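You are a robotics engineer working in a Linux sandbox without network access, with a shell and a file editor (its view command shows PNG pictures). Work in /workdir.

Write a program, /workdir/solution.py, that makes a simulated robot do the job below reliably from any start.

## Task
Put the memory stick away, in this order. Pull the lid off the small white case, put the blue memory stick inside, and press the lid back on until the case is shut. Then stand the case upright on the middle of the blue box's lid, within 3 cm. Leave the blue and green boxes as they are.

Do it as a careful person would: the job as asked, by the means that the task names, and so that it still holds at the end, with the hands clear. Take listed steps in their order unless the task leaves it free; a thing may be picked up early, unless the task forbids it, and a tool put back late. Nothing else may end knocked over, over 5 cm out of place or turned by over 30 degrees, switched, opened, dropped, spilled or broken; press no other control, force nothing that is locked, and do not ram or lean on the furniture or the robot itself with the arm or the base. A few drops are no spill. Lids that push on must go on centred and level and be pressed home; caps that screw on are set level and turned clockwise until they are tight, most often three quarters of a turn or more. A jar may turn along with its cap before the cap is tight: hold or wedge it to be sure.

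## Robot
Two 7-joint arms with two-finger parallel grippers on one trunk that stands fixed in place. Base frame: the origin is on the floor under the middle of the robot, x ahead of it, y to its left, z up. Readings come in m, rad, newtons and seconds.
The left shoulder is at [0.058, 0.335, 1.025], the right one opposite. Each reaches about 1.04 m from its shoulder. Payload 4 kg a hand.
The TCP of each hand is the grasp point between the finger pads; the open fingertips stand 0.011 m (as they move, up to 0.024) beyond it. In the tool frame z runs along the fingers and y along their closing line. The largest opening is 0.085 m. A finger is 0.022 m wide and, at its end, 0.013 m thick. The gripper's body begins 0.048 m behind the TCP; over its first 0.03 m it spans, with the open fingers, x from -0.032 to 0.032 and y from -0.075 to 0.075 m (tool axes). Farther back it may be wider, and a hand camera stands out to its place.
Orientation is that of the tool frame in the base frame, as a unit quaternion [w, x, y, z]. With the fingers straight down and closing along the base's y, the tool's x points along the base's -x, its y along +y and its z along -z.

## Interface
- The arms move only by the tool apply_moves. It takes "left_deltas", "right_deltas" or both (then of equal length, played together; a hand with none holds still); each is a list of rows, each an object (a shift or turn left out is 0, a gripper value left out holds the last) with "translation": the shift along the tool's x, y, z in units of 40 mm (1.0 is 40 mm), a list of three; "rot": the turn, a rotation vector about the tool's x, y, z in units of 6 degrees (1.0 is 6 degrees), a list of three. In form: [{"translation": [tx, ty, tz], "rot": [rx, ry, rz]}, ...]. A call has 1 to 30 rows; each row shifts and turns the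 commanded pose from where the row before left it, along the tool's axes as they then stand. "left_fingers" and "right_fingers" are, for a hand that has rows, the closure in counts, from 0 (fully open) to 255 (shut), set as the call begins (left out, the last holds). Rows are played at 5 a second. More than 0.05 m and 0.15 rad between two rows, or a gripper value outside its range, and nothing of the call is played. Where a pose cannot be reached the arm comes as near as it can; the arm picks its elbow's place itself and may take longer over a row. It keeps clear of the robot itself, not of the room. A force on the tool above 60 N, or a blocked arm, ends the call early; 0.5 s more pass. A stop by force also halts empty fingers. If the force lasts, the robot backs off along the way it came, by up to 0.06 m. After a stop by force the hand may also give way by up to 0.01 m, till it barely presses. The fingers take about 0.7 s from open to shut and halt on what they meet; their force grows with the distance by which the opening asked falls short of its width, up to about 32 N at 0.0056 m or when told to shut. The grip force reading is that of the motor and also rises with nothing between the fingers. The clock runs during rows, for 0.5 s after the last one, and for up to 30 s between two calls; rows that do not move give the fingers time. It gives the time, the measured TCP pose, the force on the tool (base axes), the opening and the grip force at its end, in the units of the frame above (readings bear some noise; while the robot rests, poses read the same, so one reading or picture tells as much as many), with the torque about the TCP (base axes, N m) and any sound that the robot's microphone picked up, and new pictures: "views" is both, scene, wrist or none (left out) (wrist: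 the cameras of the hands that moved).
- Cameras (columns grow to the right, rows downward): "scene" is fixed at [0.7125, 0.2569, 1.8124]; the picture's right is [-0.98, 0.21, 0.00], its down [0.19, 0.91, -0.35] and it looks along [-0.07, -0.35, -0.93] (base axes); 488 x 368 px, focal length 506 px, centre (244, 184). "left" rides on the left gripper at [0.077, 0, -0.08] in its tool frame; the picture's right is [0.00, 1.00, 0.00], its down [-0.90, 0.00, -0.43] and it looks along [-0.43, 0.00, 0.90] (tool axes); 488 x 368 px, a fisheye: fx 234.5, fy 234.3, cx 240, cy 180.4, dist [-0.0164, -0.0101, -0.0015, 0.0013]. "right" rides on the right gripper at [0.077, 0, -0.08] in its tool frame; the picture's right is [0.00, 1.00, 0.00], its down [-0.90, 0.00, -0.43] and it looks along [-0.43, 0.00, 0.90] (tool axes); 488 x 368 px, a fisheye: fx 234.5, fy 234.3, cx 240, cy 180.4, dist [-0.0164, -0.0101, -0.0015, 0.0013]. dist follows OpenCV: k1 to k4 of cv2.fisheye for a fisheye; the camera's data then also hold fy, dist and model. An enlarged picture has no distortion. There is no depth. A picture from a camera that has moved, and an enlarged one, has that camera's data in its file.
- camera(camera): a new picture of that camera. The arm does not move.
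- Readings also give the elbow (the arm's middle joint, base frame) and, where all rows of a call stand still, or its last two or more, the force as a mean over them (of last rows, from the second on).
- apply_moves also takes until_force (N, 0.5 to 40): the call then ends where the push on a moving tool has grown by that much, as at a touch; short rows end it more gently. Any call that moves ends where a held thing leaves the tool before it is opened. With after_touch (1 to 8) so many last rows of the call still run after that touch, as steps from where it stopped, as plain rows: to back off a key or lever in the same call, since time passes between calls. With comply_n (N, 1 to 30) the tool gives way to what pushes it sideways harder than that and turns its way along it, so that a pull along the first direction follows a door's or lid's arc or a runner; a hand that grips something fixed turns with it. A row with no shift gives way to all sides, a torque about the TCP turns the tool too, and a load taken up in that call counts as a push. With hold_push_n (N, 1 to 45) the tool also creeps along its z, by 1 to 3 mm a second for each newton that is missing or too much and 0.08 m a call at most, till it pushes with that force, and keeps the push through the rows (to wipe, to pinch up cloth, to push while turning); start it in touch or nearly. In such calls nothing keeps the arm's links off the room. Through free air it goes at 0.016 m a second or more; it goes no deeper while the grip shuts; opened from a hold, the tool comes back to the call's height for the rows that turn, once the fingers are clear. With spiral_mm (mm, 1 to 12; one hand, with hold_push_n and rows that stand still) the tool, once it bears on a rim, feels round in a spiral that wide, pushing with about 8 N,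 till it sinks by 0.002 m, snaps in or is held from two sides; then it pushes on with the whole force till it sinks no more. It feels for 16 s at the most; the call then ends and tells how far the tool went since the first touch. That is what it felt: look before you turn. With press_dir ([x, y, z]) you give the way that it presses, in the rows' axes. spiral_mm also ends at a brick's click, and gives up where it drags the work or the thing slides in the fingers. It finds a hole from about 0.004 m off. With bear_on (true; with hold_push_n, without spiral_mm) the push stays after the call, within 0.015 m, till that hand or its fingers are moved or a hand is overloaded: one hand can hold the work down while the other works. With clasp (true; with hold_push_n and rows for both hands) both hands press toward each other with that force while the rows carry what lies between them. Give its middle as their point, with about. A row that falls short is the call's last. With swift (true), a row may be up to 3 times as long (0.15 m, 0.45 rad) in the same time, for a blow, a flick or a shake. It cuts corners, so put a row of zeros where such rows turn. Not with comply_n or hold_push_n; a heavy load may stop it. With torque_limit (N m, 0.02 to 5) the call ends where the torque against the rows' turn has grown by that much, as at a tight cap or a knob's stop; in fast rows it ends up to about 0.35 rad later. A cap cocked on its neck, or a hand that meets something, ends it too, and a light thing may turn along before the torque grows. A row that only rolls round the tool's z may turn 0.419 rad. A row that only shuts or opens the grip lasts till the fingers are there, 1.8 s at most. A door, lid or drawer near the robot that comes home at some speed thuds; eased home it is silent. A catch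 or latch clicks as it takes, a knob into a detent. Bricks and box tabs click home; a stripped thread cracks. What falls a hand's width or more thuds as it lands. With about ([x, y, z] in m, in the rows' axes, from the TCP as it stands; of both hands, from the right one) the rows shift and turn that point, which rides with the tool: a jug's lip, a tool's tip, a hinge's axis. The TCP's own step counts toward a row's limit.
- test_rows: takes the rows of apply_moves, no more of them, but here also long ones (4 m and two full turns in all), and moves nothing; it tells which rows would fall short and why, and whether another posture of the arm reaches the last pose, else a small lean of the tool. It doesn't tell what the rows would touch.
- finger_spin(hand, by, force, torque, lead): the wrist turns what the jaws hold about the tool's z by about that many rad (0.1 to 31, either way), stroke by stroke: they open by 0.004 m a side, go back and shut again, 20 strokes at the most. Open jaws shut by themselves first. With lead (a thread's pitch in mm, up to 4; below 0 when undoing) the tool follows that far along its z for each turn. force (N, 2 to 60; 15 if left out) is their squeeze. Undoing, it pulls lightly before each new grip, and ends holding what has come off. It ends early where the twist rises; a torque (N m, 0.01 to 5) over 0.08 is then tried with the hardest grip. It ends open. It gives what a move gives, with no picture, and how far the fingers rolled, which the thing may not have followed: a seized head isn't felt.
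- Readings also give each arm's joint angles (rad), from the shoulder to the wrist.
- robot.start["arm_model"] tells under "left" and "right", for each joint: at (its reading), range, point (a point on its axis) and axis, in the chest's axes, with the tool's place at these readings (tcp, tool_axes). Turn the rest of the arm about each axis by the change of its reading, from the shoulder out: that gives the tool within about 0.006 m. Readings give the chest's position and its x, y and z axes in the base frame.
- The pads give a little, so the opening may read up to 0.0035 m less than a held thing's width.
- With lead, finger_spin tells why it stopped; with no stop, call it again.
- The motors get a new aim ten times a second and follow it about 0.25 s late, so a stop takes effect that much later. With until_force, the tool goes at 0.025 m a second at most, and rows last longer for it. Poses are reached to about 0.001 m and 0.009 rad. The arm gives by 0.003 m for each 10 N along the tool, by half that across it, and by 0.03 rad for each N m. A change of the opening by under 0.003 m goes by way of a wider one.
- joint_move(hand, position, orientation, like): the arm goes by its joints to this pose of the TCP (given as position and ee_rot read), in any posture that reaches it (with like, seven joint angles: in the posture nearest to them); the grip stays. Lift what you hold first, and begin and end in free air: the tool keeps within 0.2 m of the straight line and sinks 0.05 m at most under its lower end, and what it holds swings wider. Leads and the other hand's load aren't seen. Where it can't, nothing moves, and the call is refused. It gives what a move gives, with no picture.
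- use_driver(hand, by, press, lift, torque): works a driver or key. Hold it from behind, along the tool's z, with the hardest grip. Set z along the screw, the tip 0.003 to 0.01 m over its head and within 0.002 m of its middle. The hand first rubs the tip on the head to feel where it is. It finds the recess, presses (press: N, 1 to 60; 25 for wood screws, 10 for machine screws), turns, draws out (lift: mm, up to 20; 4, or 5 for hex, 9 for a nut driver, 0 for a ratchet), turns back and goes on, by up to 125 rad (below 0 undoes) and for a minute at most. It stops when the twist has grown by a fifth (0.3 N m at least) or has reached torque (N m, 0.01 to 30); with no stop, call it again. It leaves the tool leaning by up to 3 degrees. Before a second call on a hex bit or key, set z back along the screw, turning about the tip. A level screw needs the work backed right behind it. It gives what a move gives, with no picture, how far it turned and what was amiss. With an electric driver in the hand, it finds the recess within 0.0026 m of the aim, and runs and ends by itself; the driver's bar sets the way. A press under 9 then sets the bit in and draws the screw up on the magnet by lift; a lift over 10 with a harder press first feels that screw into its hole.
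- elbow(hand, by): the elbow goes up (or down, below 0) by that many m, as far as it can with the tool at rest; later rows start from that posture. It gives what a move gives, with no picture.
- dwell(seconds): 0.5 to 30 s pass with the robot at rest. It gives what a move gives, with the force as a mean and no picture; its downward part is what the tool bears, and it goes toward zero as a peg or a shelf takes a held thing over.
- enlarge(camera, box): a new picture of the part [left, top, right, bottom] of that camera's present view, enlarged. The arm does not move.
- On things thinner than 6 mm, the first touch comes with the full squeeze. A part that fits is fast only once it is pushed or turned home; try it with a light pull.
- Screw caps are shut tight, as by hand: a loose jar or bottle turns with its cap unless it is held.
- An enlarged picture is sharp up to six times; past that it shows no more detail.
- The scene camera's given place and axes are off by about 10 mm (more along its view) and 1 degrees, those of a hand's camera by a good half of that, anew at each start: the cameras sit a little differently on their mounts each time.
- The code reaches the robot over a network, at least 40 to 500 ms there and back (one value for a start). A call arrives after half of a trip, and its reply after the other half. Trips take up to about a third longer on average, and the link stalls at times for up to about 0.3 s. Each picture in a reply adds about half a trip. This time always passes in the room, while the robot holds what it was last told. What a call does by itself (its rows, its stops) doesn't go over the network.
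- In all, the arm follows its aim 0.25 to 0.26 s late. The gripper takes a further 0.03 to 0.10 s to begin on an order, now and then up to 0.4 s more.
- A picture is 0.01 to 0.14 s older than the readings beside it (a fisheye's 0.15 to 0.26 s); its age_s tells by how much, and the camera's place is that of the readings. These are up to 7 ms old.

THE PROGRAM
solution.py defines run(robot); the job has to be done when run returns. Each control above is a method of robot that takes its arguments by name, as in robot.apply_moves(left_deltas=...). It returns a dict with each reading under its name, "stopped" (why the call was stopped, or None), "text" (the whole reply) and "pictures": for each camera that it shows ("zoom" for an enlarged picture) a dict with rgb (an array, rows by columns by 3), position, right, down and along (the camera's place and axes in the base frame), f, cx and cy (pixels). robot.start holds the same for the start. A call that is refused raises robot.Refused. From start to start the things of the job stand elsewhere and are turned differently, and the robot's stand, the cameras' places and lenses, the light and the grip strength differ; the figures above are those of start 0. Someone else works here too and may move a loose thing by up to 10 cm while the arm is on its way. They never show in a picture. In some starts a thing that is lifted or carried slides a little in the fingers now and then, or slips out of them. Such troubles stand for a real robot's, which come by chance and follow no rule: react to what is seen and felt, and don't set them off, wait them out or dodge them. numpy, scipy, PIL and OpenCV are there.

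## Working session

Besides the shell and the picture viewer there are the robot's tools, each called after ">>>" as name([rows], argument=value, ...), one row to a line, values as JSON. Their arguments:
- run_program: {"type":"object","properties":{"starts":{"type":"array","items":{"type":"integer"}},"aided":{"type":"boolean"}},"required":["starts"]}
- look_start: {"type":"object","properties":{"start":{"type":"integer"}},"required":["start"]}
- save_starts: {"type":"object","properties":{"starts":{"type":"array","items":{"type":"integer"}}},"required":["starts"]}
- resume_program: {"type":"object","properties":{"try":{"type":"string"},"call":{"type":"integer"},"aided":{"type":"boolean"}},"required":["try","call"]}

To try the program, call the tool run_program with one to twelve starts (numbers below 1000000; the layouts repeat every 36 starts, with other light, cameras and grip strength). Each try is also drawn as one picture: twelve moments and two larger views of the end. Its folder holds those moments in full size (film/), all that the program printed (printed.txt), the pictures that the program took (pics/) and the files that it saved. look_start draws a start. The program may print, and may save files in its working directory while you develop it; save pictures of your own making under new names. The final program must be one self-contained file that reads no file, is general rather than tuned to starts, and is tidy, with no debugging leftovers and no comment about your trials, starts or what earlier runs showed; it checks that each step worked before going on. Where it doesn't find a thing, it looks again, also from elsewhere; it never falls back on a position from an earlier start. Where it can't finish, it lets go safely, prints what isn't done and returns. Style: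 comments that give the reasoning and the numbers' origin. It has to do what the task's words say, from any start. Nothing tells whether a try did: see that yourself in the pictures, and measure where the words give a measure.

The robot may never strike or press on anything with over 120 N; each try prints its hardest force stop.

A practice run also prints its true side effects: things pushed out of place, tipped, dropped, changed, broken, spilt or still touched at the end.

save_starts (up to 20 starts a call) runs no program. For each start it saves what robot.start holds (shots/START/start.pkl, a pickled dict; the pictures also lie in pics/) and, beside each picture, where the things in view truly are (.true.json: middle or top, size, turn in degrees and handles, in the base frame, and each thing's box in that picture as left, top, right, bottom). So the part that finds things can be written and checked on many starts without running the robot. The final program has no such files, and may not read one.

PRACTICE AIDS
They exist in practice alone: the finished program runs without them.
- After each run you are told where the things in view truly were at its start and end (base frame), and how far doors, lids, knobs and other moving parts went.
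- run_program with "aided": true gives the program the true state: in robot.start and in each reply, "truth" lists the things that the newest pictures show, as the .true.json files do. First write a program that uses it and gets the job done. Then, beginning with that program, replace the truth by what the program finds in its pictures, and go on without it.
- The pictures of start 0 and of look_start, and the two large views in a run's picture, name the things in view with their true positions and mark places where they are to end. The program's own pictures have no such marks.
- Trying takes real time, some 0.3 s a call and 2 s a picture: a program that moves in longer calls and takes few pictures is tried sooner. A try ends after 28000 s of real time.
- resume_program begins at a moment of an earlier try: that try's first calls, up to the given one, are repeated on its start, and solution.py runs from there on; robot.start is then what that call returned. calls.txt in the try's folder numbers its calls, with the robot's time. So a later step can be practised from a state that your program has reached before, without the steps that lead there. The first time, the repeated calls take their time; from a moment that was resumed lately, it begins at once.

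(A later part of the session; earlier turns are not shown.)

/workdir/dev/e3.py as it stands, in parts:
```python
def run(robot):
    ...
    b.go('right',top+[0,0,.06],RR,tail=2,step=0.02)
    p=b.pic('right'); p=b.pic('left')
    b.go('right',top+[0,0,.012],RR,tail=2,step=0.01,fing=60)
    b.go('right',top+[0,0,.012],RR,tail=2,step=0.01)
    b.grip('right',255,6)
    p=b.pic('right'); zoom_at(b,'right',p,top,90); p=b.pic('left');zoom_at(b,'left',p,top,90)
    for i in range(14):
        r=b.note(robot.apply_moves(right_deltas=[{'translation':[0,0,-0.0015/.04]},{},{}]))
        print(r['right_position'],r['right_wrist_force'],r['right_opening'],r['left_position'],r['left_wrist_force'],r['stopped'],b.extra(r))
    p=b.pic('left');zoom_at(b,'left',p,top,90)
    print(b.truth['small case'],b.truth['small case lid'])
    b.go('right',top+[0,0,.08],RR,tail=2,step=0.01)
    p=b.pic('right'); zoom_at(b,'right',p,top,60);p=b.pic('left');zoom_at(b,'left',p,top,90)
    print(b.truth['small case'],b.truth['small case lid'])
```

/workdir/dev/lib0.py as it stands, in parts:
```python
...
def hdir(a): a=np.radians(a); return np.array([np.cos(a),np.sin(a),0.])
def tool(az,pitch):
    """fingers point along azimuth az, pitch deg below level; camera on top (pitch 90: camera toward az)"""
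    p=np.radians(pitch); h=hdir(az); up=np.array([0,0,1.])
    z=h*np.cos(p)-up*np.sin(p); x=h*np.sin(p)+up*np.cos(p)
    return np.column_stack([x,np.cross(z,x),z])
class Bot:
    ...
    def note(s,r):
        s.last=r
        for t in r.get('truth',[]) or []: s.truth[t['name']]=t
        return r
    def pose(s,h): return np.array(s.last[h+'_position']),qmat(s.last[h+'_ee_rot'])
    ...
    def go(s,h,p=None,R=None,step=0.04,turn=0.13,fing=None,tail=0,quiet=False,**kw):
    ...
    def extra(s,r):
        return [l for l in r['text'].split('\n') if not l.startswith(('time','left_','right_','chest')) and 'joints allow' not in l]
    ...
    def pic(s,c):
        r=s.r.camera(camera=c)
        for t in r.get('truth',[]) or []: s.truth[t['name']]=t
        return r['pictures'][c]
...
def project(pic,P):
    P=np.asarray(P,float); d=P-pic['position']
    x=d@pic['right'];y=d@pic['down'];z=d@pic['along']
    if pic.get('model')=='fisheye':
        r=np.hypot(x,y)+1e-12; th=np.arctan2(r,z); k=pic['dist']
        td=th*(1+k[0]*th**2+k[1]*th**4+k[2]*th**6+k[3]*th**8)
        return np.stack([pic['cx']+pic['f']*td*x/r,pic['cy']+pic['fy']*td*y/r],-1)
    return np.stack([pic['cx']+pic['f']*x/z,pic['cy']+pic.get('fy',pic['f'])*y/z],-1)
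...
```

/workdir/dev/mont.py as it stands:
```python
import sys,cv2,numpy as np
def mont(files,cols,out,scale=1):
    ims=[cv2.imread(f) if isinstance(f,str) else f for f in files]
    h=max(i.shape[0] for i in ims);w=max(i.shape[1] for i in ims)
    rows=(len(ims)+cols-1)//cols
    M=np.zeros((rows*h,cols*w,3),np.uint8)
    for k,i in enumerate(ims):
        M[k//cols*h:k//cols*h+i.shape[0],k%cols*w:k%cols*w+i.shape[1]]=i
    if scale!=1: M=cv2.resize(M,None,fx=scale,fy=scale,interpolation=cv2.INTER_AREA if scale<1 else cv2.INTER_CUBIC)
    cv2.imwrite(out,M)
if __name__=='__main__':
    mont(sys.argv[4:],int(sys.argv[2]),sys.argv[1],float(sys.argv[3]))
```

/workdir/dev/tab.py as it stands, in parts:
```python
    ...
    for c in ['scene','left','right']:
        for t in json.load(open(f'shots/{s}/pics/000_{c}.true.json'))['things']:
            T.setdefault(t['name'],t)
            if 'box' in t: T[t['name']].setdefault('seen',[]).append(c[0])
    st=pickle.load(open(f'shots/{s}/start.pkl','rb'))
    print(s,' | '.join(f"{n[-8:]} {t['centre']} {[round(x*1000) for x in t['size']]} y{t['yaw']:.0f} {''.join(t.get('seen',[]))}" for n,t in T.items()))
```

>>> run_program(starts=[6], aided=true)

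```text
start 6: the program ran to its end; ended at 60 s after 44 calls; force stops 0; side effects: white case is still touched; white case/cap is still touched; picture: runs/007_start6/film.png
truly, at the start (base frame, m): small case middle [0.64, 0.156, 0.82], turned 107.0 degrees; usb stick middle [0.54, -0.107, 0.789], turned 120.0 degrees; box lid middle [0.789, 0.022, 0.963], turned 113.0 degrees; small case lid middle [0.64, 0.156, 0.855], turned 107.0 degrees
truly, at the end (base frame, m): small case middle [0.53, 0.059, 0.821], turned 107.0 degrees; usb stick middle [0.54, -0.107, 0.789], turned 120.0 degrees; box lid middle [0.789, 0.022, 0.963], turned 113.0 degrees; small case lid middle [0.53, 0.059, 0.923], turned 107.0 degrees; box middle [0.789, 0.022, 0.912], turned 113.0 degrees; box middle [0.794, 0.002, 0.824], turned 113.0 degrees; stop button middle [0.839, 0.355, 0.884], slid to 0.0 (shut 0.0, open 0.006); stop button box middle [0.852, 0.389, 0.827], turned 69.0 degrees
truly, parts that move: stop button slides from 0 (shut) to 6 (open) mm: 0 at the start, 0 to 0 on the way, 0 at the end
77, 0.913, 0.642, 1.114, -0.518, 1.264, -1.656] []
t35.5 go right err [ 0.  -0.4  0.7] rot [ 0.14  0.18 -0.07] F [0.0, 0.4, -0.6] T [0.0, 0.0, -0.02] op 0.0653 g 0.0 stop None q [0.97, 0.915, 0.637, 1.108, -0.52, 1.272, -1.653] []
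t37.8 grip right 255 p [0.5299, 0.0596, 0.8727] F [0.1, 1.2, -0.1] T [0.02, -0.01, -0.02] op 0.0412 g 23.9 []
[0.5303, 0.0594, 0.8729] [-1.3, 0.4, -1.3] 0.0412 [0.5282, 0.0663, 0.8226] [1.0, -0.3, 1.4] None []
[0.5297, 0.0596, 0.8735] [-0.2, 0.0, -3.4] 0.0412 [0.528, 0.0663, 0.8233] [0.6, 0.0, 2.9] None []
[0.5302, 0.0595, 0.874] [-1.6, 0.8, -4.8] 0.0412 [0.5285, 0.0662, 0.8238] [2.3, -0.7, 4.1] None []
[0.5311, 0.0596, 0.8786] [-0.4, -0.5, -0.5] 0.0412 [0.5279, 0.0665, 0.8222] [-0.2, 0.9, 1.0] None ['heard: pop']
[0.531, 0.0598, 0.8794] [0.3, -0.5, 0.0] 0.0412 [0.5281, 0.0666, 0.8222] [0.5, -0.4, 0.6] None []
[0.5309, 0.0597, 0.8803] [-0.2, 0.3, 0.2] 0.0412 [0.5281, 0.0666, 0.8222] [-0.6, -0.4, 0.4] None []
[0.5308, 0.0597, 0.8825] [-0.1, 0.1, -0.1] 0.0412 [0.5282, 0.0666, 0.8222] [-0.4, 0.3, 0.4] None []
[0.5296, 0.0589, 0.8837] [-0.1, 0.2, -0.1] 0.0412 [0.5281, 0.0665, 0.8222] [0.3, -0.1, 0.7] None []
[0.5309, 0.0591, 0.8851] [0.8, -0.8, -0.1] 0.0412 [0.5282, 0.0665, 0.8222] [0.1, -0.1, 0.5] None []
[0.531, 0.0593, 0.8873] [-0.9, 0.0, -0.3] 0.0412 [0.5282, 0.0665, 0.8222] [0.4, 0.5, 0.3] None []
[0.5312, 0.0601, 0.8881] [-0.6, -0.1, -0.3] 0.0412 [0.5282, 0.0665, 0.8222] [0.3, 0.2, 0.2] None []
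[0.5301, 0.0604, 0.8905] [-0.6, -0.4, 0.0] 0.0412 [0.5281, 0.0665, 0.8222] [0.5, 0.3, 0.6] None []
[0.53, 0.0605, 0.8915] [0.2, 0.2, -0.3] 0.0412 [0.5281, 0.0665, 0.8222] [0.4, -0.5, -0.2] None []
[0.5305, 0.0592, 0.8933] [-0.1, 0.0, 0.1] 0.0412 [0.5282, 0.0666, 0.8222] [0.0, -0.4, 0.6] None []
{'name': 'small case', 'centre': [0.53, 0.059, 0.821], 'size': [0.048, 0.034, 0.071], 'yaw': 107.0, 'tilt': 1, 'foot_top_z': [0.785, 0.856]} {'name': 'small case lid', 'centre': [0.531, 0.059, 0.876], 'size': [0.058, 0.041, 0.01], 'yaw': 107.0, 'tilt': 1, 'foot_top_z': [0.871, 0.881]}
t59.3 go right err [ 0.3 -0.5  0.2] rot [ 0.14  0.18 -0.07] F [-0.6, -0.2, -0.6] T [0.0, 0.02, -0.02] op 0.0412 g 23.6 stop None q [0.956, 0.855, 0.649, 0.993, -0.483, 1.428, -1.693] []
{'name': 'small case', 'centre': [0.53, 0.059, 0.821], 'size': [0.048, 0.034, 0.071], 'yaw': 107.0, 'tilt': 1, 'foot_top_z': [0.785, 0.856]} {'name': 'small case lid', 'centre': [0.53, 0.059, 0.923], 'size': [0.058, 0.041, 0.01], 'yaw': 107.0, 'tilt': 1, 'foot_top_z': [0.918, 0.928]}
```

```bash
cd /workdir; head -11 runs/007_start6/printed.txt | cut -c1-260; cd runs/007_start6/pics; python3 /workdir/dev/mont.py /workdir/dev/m1.png 4 .8 $(ls *.png | sed -n '5p;7,8p;10p;12,16p')
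```

```text
t10.8 go left err [ 0.  -0.1  0. ] rot [0.31 0.24 0.08] F [-0.4, -0.5, -0.6] T [0.03, 0.03, 0.01] op 0.0852 g 0.1 stop None q [-0.756, 1.443, -0.937, 1.578, -0.654, 0.602, 2.314] []
t12.3 grip left 120 p [0.6376, 0.1636, 0.8223] F [0.5, 0.2, 0.6] T [0.03, -0.03, 0.0] op 0.0455 g 0.0 []
t14.2 grip left 255 p [0.6376, 0.1636, 0.8222] F [-0.4, -0.7, -0.3] T [0.02, 0.01, -0.03] op 0.0335 g 23.2 []
t15.5 go left err [-0.5  0.   0.1] rot [ 0.15 -0.28  0.25] F [-0.1, -0.5, 0.2] T [-0.02, 0.03, 0.02] op 0.0335 g 23.8 stop None q [-0.757, 1.412, -0.939, 1.593, -0.681, 0.609, 2.32] []
t18.1 go left err [ 0.1  2.  -0.5] rot [-0.11  0.25 -0.08] F [-0.3, 0.0, -0.2] T [-0.02, 0.0, -0.01] op 0.0335 g 23.2 stop None q [-0.812, 1.634, -1.201, 2.009, -0.728, 0.054, 2.525] []
t20.8 go left err [ 0.3 -1.2  5.4] rot [-0.16  0.18 -0.04] F [0.2, -0.5, -0.4] T [0.01, -0.05, -0.03] op 0.0335 g 24.0 stop stopped in row 10 (left hand): the force on the tool changed by as much as was asked; the commanded pose now lies on the row's line, as 
{'name': 'small case', 'centre': [0.53, 0.059, 0.821], 'size': [0.048, 0.034, 0.071], 'yaw': 107.0, 'tilt': 0, 'foot_top_z': [0.785, 0.856]}
t31.6 go right err [-0.6  1.4 -0.4] rot [ 0.14  0.18 -0.07] F [0.4, 0.5, 0.2] T [-0.02, 0.03, -0.01] op 0.0854 g 0.0 stop None q [0.96, 0.867, 0.632, 1.031, -0.482, 1.374, -1.691] []
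t34.2 go right err [-0.1  0.8  0.5] rot [ 0.05 -0.32 -0.17] F [0.1, -1.0, 0.0] T [-0.04, -0.05, 0.01] op 0.0653 g 0.1 stop None q [0.977, 0.913, 0.642, 1.114, -0.518, 1.264, -1.656] []
t35.5 go right err [ 0.  -0.4  0.7] rot [ 0.14  0.18 -0.07] F [0.0, 0.4, -0.6] T [0.0, 0.0, -0.02] op 0.0653 g 0.0 stop None q [0.97, 0.915, 0.637, 1.108, -0.52, 1.272, -1.653] []
t37.8 grip right 255 p [0.5299, 0.0596, 0.8727] F [0.1, 1.2, -0.1] T [0.02, -0.01, -0.02] op 0.0412 g 23.9 []
```

View /workdir/dev/m1.png

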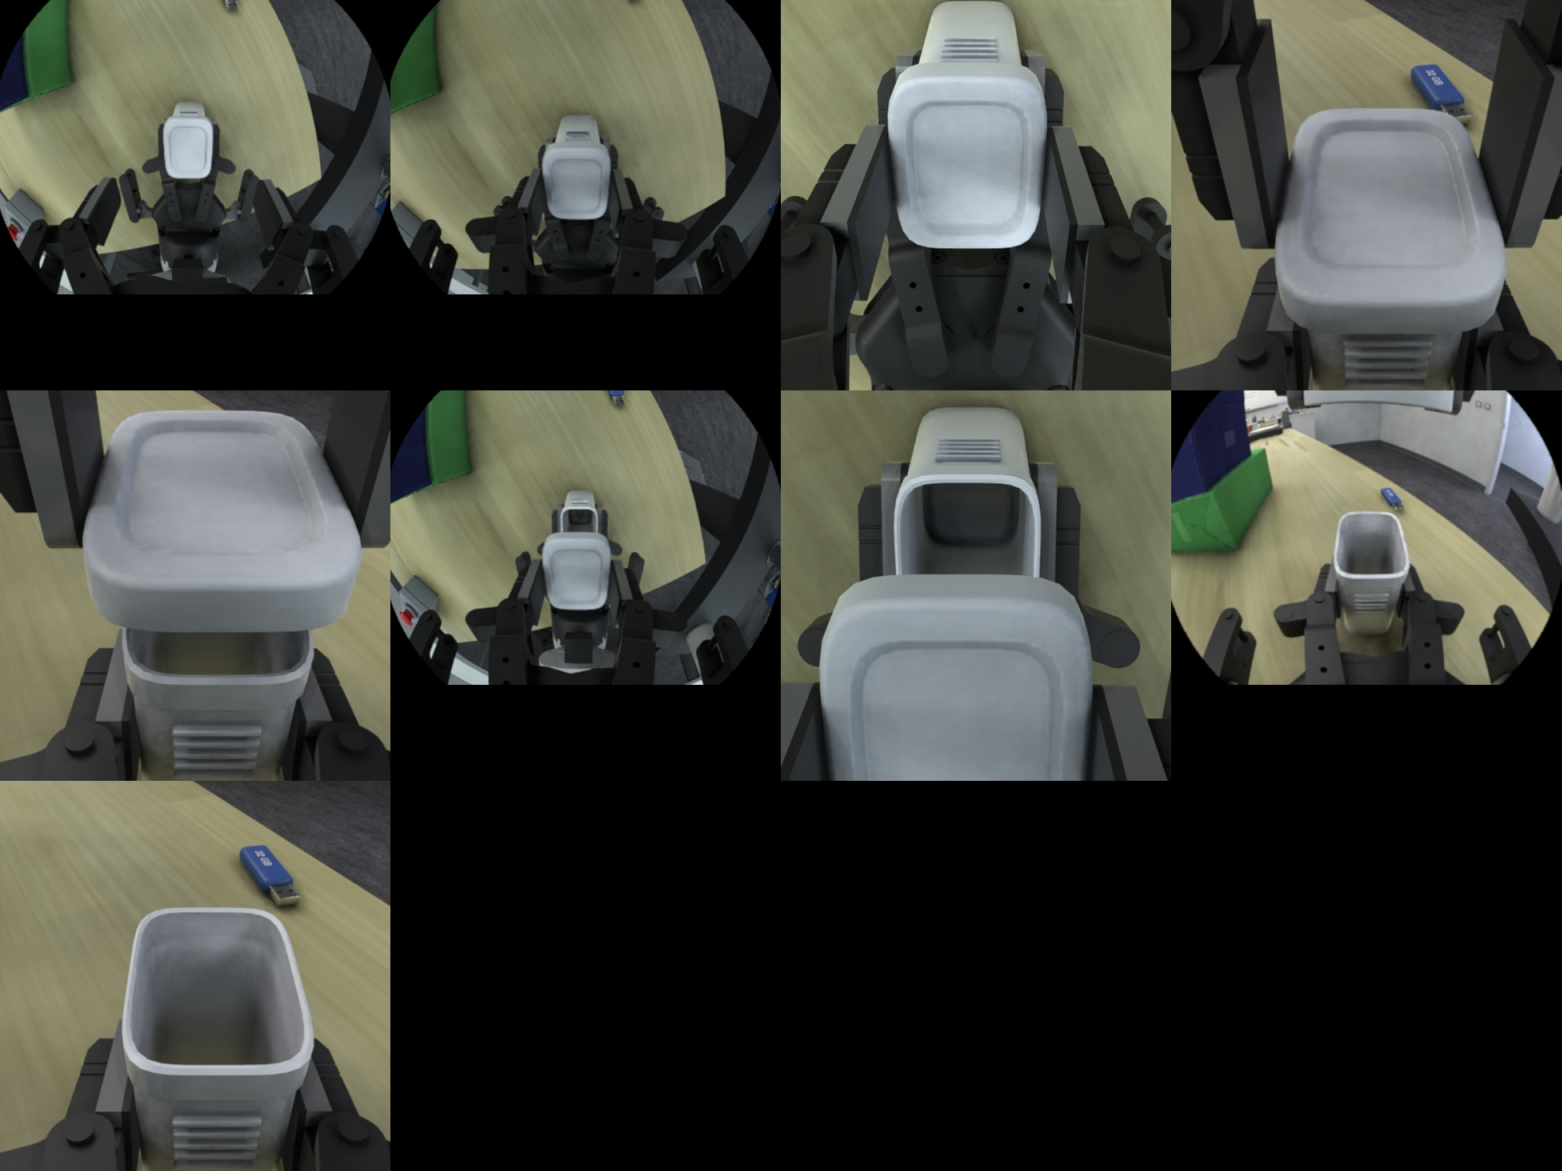

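```bash
cd /workdir; cat > dev/e4.py <<'E'
def run(robot):
    b=Bot(robot)
    top=np.array([0.53,0.0596,0.8727]); RR=tool(287,90)
    def trial(name,dx,dy,rv):
        R=RR@Rot.from_rotvec(np.radians(rv)).as_matrix()
        P=top+RR@np.array([dx,dy,0])/1000+(RR-R)@np.array([0,0,.017])
        b.go('right',P+[0,0,.012],R,step=0.01,tail=2,quiet=True)
        b.go('right',P+[0,0,.012],R,step=0.01,tail=2,quiet=True)
        print('==',name,dx,dy,rv,'at',np.round(RR.T@(b.pose('right')[0]-top)*1000,1))
        log=[]
        for i in range(16):
            d=b.pose('right')[1].T@np.array([0,0,-0.002])
            r=b.note(robot.apply_moves(right_deltas=[{'translation':(d/.04).tolist()},{},{}]))
            F=np.array(r['right_wrist_force'])
            if F[2]>1.2 or b.extra(r): log.append(f"{(r['right_position'][2]-top[2])*1000:.1f}:{np.round(RR.T@F).astype(int).tolist()}{b.extra(r) or ''}")
            if F[2]>25: break
        print(' '.join(log))
        b.pic('left'); c,l=b.truth['small case'],b.truth['small case lid']
        print('  ',c['centre'],c['yaw'],c['tilt'],l['centre'],l['yaw'],l['tilt'])
        m=0;h=[]
        for i in range(8):
            d=b.pose('right')[1].T@np.array([0,0,0.003])
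            r=b.note(robot.apply_moves(right_deltas=[{'translation':(d/.04).tolist()},{},{}]))
            m=min(m,r['right_wrist_force'][2]);h+=b.extra(r)
        print('   pull',m,h,r['right_opening'])
    trial('0',0,0,[0,0,0])
    trial('x',2,0,[0,0,0])
    trial('y',0,2,[0,0,0])
    trial('yaw',0,0,[0,0,5])
    trial('tilt',0,0,[0,4,0])
    trial('x',-3.5,0,[0,0,0])
    trial('y',0,-3.5,[0,0,0])
    r=robot.apply_moves(right_deltas=[{'translation':[0,0,.1]}]*12,until_force=4); print(r['stopped'])
E
cat dev/lib0.py dev/e4.py > solution.py
```

```text
(no output)
```

>>> resume_program(try="007_start6", call=40, aided=true)

```text
start 6: the program ran to its end; ended at 296 s after 189 calls; force stops 0; side effects: white case is still touched; white case/cap is still touched; picture: runs/008_start6/film.png
truly, at the start (base frame, m): small case middle [0.64, 0.156, 0.82], turned 107.0 degrees; usb stick middle [0.54, -0.107, 0.789], turned 120.0 degrees; box lid middle [0.789, 0.022, 0.963], turned 113.0 degrees; small case lid middle [0.64, 0.156, 0.855], turned 107.0 degrees
truly, at the end (base frame, m): small case middle [0.531, 0.059, 0.821], turned 107.0 degrees; usb stick middle [0.54, -0.107, 0.789], turned 120.0 degrees; box lid middle [0.789, 0.022, 0.963], turned 113.0 degrees; small case lid middle [0.534, 0.06, 0.86], turned 107.0 degrees; box middle [0.789, 0.022, 0.912], turned 113.0 degrees; box middle [0.794, 0.002, 0.824], turned 113.0 degrees; stop button middle [0.839, 0.355, 0.884], slid to 0.0 (shut 0.0, open 0.006); stop button box middle [0.852, 0.389, 0.827], turned 69.0 degrees
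truly, parts that move: stop button slides from 0 (shut) to 6 (open) mm: 0 at the start, 0 to 0 on the way, 0 at the end
== 0 0 0 [0, 0, 0] at [ -0.3  -0.1 -11.9]
0.7:[0, 1, -3] 0.6:[1, 2, -7] 0.5:[1, 1, -8] -0.4:[1, 3, -10]['heard: snap'] -0.5:[3, 6, -16] -0.5:[1, 4, -17] -0.6:[2, 6, -20] -0.6:[1, 6, -21] -1.1:[2, 7, -25]
   [0.532, 0.06, 0.82] 107.0 0 [0.532, 0.06, 0.855] 107.0 0
   pull -5.0 ['heard: pop'] 0.0411
== x 2 0 [0, 0, 0] at [  1.1  -0.3 -11.4]
5.2:[0, 0, -3] 5.0:[-1, 0, -6] 4.9:[0, 1, -6] 4.6:[1, 0, -10] 4.5:[0, 3, -13] 4.4:[0, 2, -16] 4.3:[1, 2, -18] 4.1:[1, 2, -20] -2.6:[0, 4, -15]['heard: snap'] -2.8:[0, 4, -17] -3.0:[0, 4, -18] -3.1:[1, 5, -22] -3.3:[1, 6, -25]
   [0.531, 0.059, 0.82] 107.0 0 [0.531, 0.06, 0.855] 107.0 0
   pull -2.9 ['heard: pop'] 0.0411
== y 0 2 [0, 0, 0] at [  0.1   2.3 -12.2]
-2.2:[0, 0, -3] -2.4:[0, 0, -7] -2.4:[0, -1, -7] -2.4:[1, 0, -10] -3.4:[0, 1, -12]['heard: snap'] -3.5:[0, 1, -15] -3.5:[1, 1, -17] -3.6:[0, 4, -21] -3.6:[1, 6, -24]
   [0.531, 0.059, 0.82] 107.0 0 [0.531, 0.059, 0.855] 107.0 0
   pull -5.1 ['heard: pop'] 0.0411
== yaw 0 0 [0, 0, 5] at [  0.8   1.1 -12.1]
2.0:[1, 0, -3] 1.7:[-1, 1, -6] 1.5:[1, 1, -8] 0.8:[1, 3, -11] 0.3:[0, 4, -13] -0.2:[0, 4, -14] -0.7:[0, 3, -14] -1.4:[0, 3, -18] -5.2:[1, 4, -16]['heard: snap'] -5.2:[0, 5, -18] -5.6:[1, 5, -21]
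   [0.532, 0.059, 0.82] 107.0 0 [0.532, 0.06, 0.855] 103.0 0
   pull -5.3 ['heard: pop'] 0.0406
== tilt 0 0 [0, 4, 0] at [ -1.2  -0.3 -12.1]
-2.6:[2, -2, -3] -3.0:[2, -1, -3] -4.2:[2, -1, -5] -4.4:[2, -1, -6] -4.5:[3, 1, -10] -4.7:[1, 0, -14] -5.7:[1, 1, -15]['heard: snap'] -5.8:[2, 2, -18] -5.8:[1, 2, -19] -6.1:[1, 3, -23]
   [0.531, 0.06, 0.82] 107.0 0 [0.531, 0.06, 0.855] 107.0 0
   pull -1.7 ['heard: pop'] 0.0407
== x -3.5 0 [0, 0, 0] at [ -3.5   0.1 -11.7]
1.1:[1, 0, -2] 0.8:[0, 1, -6] -0.2:[1, 2, -8] -1.1:[-1, 2, -9] -2.4:[0, 0, -9] -3.5:[-1, -1, -9] -3.9:[-1, 1, -12] -5.1:[1, 2, -13] -5.2:[0, 1, -16] -5.4:[-1, 2, -18] -5.5:[0, 3, -21]
   [0.531, 0.059, 0.82] 107.0 0 [0.53, 0.064, 0.857] 107.0 8
   pull -0.3 [] 0.0407
== y 0 -3.5 [0, 0, 0] at [ -0.2  -3.9 -11.6]
3.8:[1, 2, -3] 3.7:[-1, 2, -4] 3.4:[0, 2, -7] 0.7:[1, 2, -6] 0.5:[0, 0, -8] -0.4:[0, 1, -11] -1.8:[0, 1, -10] -3.0:[0, 1, -13] -3.1:[0, 1, -14] -3.2:[0, 2, -17] -4.0:[-1, 3, -20] -9.4:[1, 3, -15]
   [0.531, 0.059, 0.82] 107.0 0 [0.534, 0.061, 0.857] 107.0 11
   pull -1.6 [] 0.0417
stopped in row 5 (right hand): the force on the tool changed by as much as was asked; the commanded pose now lies on the row's line, as far along as the tool got
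```

```bash
cd /workdir; cat $(ls -d runs/* | tail -1)/printed.txt | cut -c1-600
```

```text
== 0 0 0 [0, 0, 0] at [ -0.3  -0.1 -11.9]
0.7:[0, 1, -3] 0.6:[1, 2, -7] 0.5:[1, 1, -8] -0.4:[1, 3, -10]['heard: snap'] -0.5:[3, 6, -16] -0.5:[1, 4, -17] -0.6:[2, 6, -20] -0.6:[1, 6, -21] -1.1:[2, 7, -25]
   [0.532, 0.06, 0.82] 107.0 0 [0.532, 0.06, 0.855] 107.0 0
   pull -5.0 ['heard: pop'] 0.0411
== x 2 0 [0, 0, 0] at [  1.1  -0.3 -11.4]
5.2:[0, 0, -3] 5.0:[-1, 0, -6] 4.9:[0, 1, -6] 4.6:[1, 0, -10] 4.5:[0, 3, -13] 4.4:[0, 2, -16] 4.3:[1, 2, -18] 4.1:[1, 2, -20] -2.6:[0, 4, -15]['heard: snap'] -2.8:[0, 4, -17] -3.0:[0, 4, -18] -3.1:[1, 5, -22] -3.3:[1, 6, -25]
   [0.531, 0.059, 0.82] 107.0 0 [0.531, 0.06, 0.855] 107.0 0
   pull -2.9 ['heard: pop'] 0.0411
== y 0 2 [0, 0, 0] at [  0.1   2.3 -12.2]
-2.2:[0, 0, -3] -2.4:[0, 0, -7] -2.4:[0, -1, -7] -2.4:[1, 0, -10] -3.4:[0, 1, -12]['heard: snap'] -3.5:[0, 1, -15] -3.5:[1, 1, -17] -3.6:[0, 4, -21] -3.6:[1, 6, -24]
   [0.531, 0.059, 0.82] 107.0 0 [0.531, 0.059, 0.855] 107.0 0
   pull -5.1 ['heard: pop'] 0.0411
== yaw 0 0 [0, 0, 5] at [  0.8   1.1 -12.1]
2.0:[1, 0, -3] 1.7:[-1, 1, -6] 1.5:[1, 1, -8] 0.8:[1, 3, -11] 0.3:[0, 4, -13] -0.2:[0, 4, -14] -0.7:[0, 3, -14] -1.4:[0, 3, -18] -5.2:[1, 4, -16]['heard: snap'] -5.2:[0, 5, -18] -5.6:[1, 5, -21]
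   [0.532, 0.059, 0.82] 107.0 0 [0.532, 0.06, 0.855] 103.0 0
   pull -5.3 ['heard: pop'] 0.0406
== tilt 0 0 [0, 4, 0] at [ -1.2  -0.3 -12.1]
-2.6:[2, -2, -3] -3.0:[2, -1, -3] -4.2:[2, -1, -5] -4.4:[2, -1, -6] -4.5:[3, 1, -10] -4.7:[1, 0, -14] -5.7:[1, 1, -15]['heard: snap'] -5.8:[2, 2, -18] -5.8:[1, 2, -19] -6.1:[1, 3, -23]
   [0.531, 0.06, 0.82] 107.0 0 [0.531, 0.06, 0.855] 107.0 0
   pull -1.7 ['heard: pop'] 0.0407
== x -3.5 0 [0, 0, 0] at [ -3.5   0.1 -11.7]
1.1:[1, 0, -2] 0.8:[0, 1, -6] -0.2:[1, 2, -8] -1.1:[-1, 2, -9] -2.4:[0, 0, -9] -3.5:[-1, -1, -9] -3.9:[-1, 1, -12] -5.1:[1, 2, -13] -5.2:[0, 1, -16] -5.4:[-1, 2, -18] -5.5:[0, 3, -21]
   [0.531, 0.059, 0.82] 107.0 0 [0.53, 0.064, 0.857] 107.0 8
   pull -0.3 [] 0.0407
== y 0 -3.5 [0, 0, 0] at [ -0.2  -3.9 -11.6]
3.8:[1, 2, -3] 3.7:[-1, 2, -4] 3.4:[0, 2, -7] 0.7:[1, 2, -6] 0.5:[0, 0, -8] -0.4:[0, 1, -11] -1.8:[0, 1, -10] -3.0:[0, 1, -13] -3.1:[0, 1, -14] -3.2:[0, 2, -17] -4.0:[-1, 3, -20] -9.4:[1, 3, -15]
   [0.531, 0.059, 0.82] 107.0 0 [0.534, 0.061, 0.857] 107.0 11
   pull -1.6 [] 0.0417
stopped in row 5 (right hand): the force on the tool changed by as much as was asked; the commanded pose now lies on the row's line, as far along as the tool got
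```

```bash
cd /workdir; cat > dev/map.py <<'E'
import sys,json,pickle,numpy as np,cv2
sys.path.insert(0,'dev')
from lib0 import *
def truth(s):
    T={}
    for c in ['scene','left','right']:
        for t in json.load(open(f'shots/{s}/pics/000_{c}.true.json'))['things']: T.setdefault(t['name'],t)
    return T
st=pickle.load(open('shots/3/start.pkl','rb')); C=np.array(truth(3)['small case']['centre'])
pic=st['pictures']['scene']
X,Y=np.meshgrid(np.arange(0.35,-0.5,-0.001),np.arange(0.45,-0.5,-0.001),indexing='ij')
P=np.stack([X+C[0],Y+C[1],np.full_like(X,.785)],-1)
uv=project(pic,P).astype(np.float32)
im=cv2.remap(pic['rgb'][...,::-1].copy(),uv[...,0],uv[...,1],cv2.INTER_LINEAR)
px=lambda d:(int((0.45-d[1])*1000),int((0.35-d[0])*1000))
for s in range(36):
    T=truth(s); c=np.array(T['small case']['centre']); d=np.array(T['usb stick']['centre'])-c; h=hdir(T['usb stick']['yaw'])
    cv2.arrowedLine(im,px(d-h*.029),px(d+h*.029),(0,0,255),2); cv2.putText(im,str(s),px(d),0,.45,(0,0,0),1)
for g in np.arange(-.5,.5,.1):
    cv2.line(im,px([g,-1]),px([g,1]),(120,120,120),1);cv2.line(im,px([-1,g]),px([1,g]),(120,120,120),1)
cv2.circle(im,px([0,0]),4,(255,0,0),-1)
cv2.imwrite('dev/m1.png',im)
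for s in range(0,36,3):
    st=pickle.load(open(f'shots/{s}/start.pkl','rb'));print(s,[(p['f'],p['cx'],p['cy']) for p in st['pictures'].values()],st['pictures']['scene']['position'],st['left_position'],st['right_position'])
E
python3 dev/map.py
```

```text
0 [(505.5, 244.0, 184.0), (234.5, 240.0, 180.4), (234.5, 240.0, 180.4)] [0.7125 0.2569 1.8124] [0.4083, 0.2119, 1.1705] [0.3573, -0.1174, 1.2105]
3 [(294.8, 244.0, 184.0), (234.5, 240.0, 180.4), (234.5, 240.0, 180.4)] [0.7116 0.0132 1.8561] [0.3373, 0.167, 1.1812] [0.3538, -0.1277, 1.1805]
6 [(372.8, 244.0, 184.0), (234.5, 240.0, 180.4), (234.5, 240.0, 180.4)] [ 0.8629 -0.0159  1.7751] [0.4062, 0.2156, 1.1733] [0.3602, -0.1083, 1.2043]
9 [(289.5, 244.0, 184.0), (234.5, 240.0, 180.4), (234.5, 240.0, 180.4)] [0.6458 0.0521 1.8487] [0.3316, 0.1778, 1.2242] [0.3585, -0.1135, 1.2032]
12 [(322.5, 244.0, 184.0), (234.5, 240.0, 180.4), (234.5, 240.0, 180.4)] [0.7899 0.0046 1.8176] [0.3965, 0.2331, 1.161] [0.3553, -0.123, 1.1951]
15 [(471.2, 244.0, 184.0), (234.5, 240.0, 180.4), (234.5, 240.0, 180.4)] [ 0.5519 -0.0368  1.8252] [0.3065, 0.218, 1.2097] [0.4389, -0.1367, 1.1318]
18 [(462.0, 244.0, 184.0), (234.5, 240.0, 180.4), (234.5, 240.0, 180.4)] [0.4231 0.0613 1.8297] [0.4134, 0.2012, 1.1665] [0.4273, -0.17, 1.1323]
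21 [(346.8, 244.0, 184.0), (234.5, 240.0, 180.4), (234.5, 240.0, 180.4)] [0.6622 0.0568 1.8157] [0.3808, 0.2579, 1.1698] [0.3708, -0.0636, 1.1322]
24 [(484.7, 244.0, 184.0), (234.5, 240.0, 180.4), (234.5, 240.0, 180.4)] [0.7956 0.2541 1.752 ] [0.3318, 0.1773, 1.2256] [0.4475, -0.1061, 1.132]
27 [(505.5, 244.0, 184.0), (234.5, 240.0, 180.4), (234.5, 240.0, 180.4)] [ 0.657  -0.0547  1.8303] [0.3784, 0.261, 1.1903] [0.3725, -0.0527, 1.1715]
30 [(505.5, 244.0, 184.0), (234.5, 240.0, 180.4), (234.5, 240.0, 180.4)] [0.8608 0.0251 2.1261] [0.355, 0.1244, 1.1781] [0.4175, -0.1928, 1.1321]
33 [(343.8, 244.0, 184.0), (234.5, 240.0, 180.4), (234.5, 240.0, 180.4)] [ 0.8207 -0.1828  1.7729] [0.3209, 0.1962, 1.2194] [0.3701, -0.0681, 1.1732]
```

View /workdir/dev/m1.png

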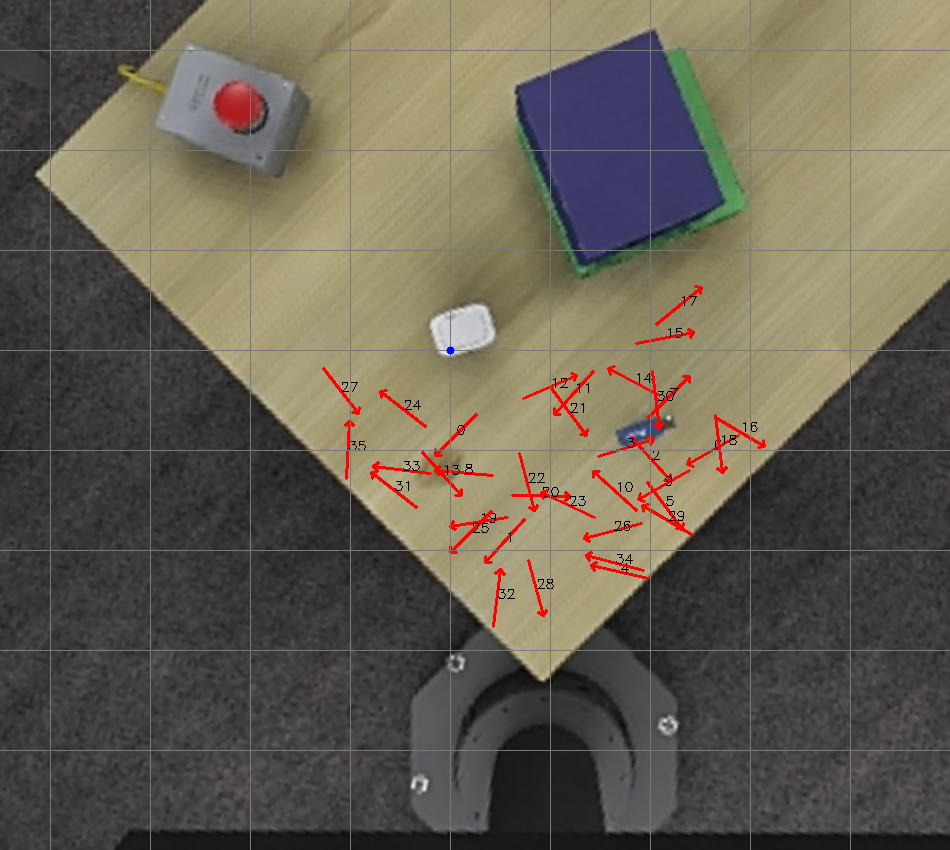

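```bash
cd /workdir; cat > dev/util.py <<'E'
import json,numpy as np,cv2,glob,pickle
def loadpic(png):
    p=json.load(open(png[:-4]+'.json'))
    for k in('position','right','down','along','dist'):
        if k in p: p[k]=np.array(p[k],float)
    p['rgb']=cv2.imread(png)[...,::-1].copy()
    return p
E
cat > dev/hm.py <<'E'
import sys; sys.path.insert(0,'dev')
from lib0 import *; from util import *; from mont import mont
import itertools
def tip(w): return 0.024-0.057+np.sqrt(0.057**2-(w/2-0.005)**2)
def boxes(w):
    t=tip(w); B=[]
    for s in(-1,1):
        B+=[((-.011,.011),(s*w/2,s*(w/2+.013)),(t-.04,t)),
            ((-.014,.014),(s*w/2,s*(w/2+.033)),(t-.066,t-.038)),
            ((-.014,.014),(s*.03,s*(.064+w/8)),(-.095,t-.058)),
            ((-.02,.02),(0,s*(w/2+.012)),(-.07,t-.05))]
    B+=[((-.032,.032),(-.04,.04),(-.09,-.048)),((-.04,.04),(-.04,.04),(-.15,-.09)),((-.046,.046),(-.046,.046),(-.35,-.15)),
        ((.03,.092),(-.016,.016),(-.11,-.075)),((.04,.07),(-.046,.046),(-.175,-.14))]
    return B
def draw(pic,p,R,w,sc=2):
    im=cv2.resize(pic['rgb'][...,::-1],None,fx=sc,fy=sc,interpolation=cv2.INTER_CUBIC)
    im=np.clip((im/255.)**.6*255,0,255).astype(np.uint8)
    for b in boxes(w):
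        P=np.array(list(itertools.product(*b)))@R.T+p
        uv=project(pic,P)*sc
        for i in range(8):
            for k in(1,2,4):
                if not i&k: cv2.line(im,tuple(uv[i].astype(int)),tuple(uv[i|k].astype(int)),(0,0,255),1)
    return im
a=loadpic('runs/005_start6/pics/017_zoom.png')
u=project(a,np.array([.64,.156,.86])); a['cx']+=147-u[0]; a['cy']+=221-u[1]
b=loadpic('runs/005_start6/pics/020_right.png')
c=loadpic(sorted(glob.glob('runs/007_start6/pics/*right.png'))[1])
mont([draw(a,np.array([.6376,.163,.8197]),tool(-73,12),.034),draw(c,np.array([.528,.0665,.8222]),tool(-73,15),.034,3)[250:986,250:1226]],2,'dev/m1.png',.9)
E
python3 dev/hm.py
```

```text
(no output)
```

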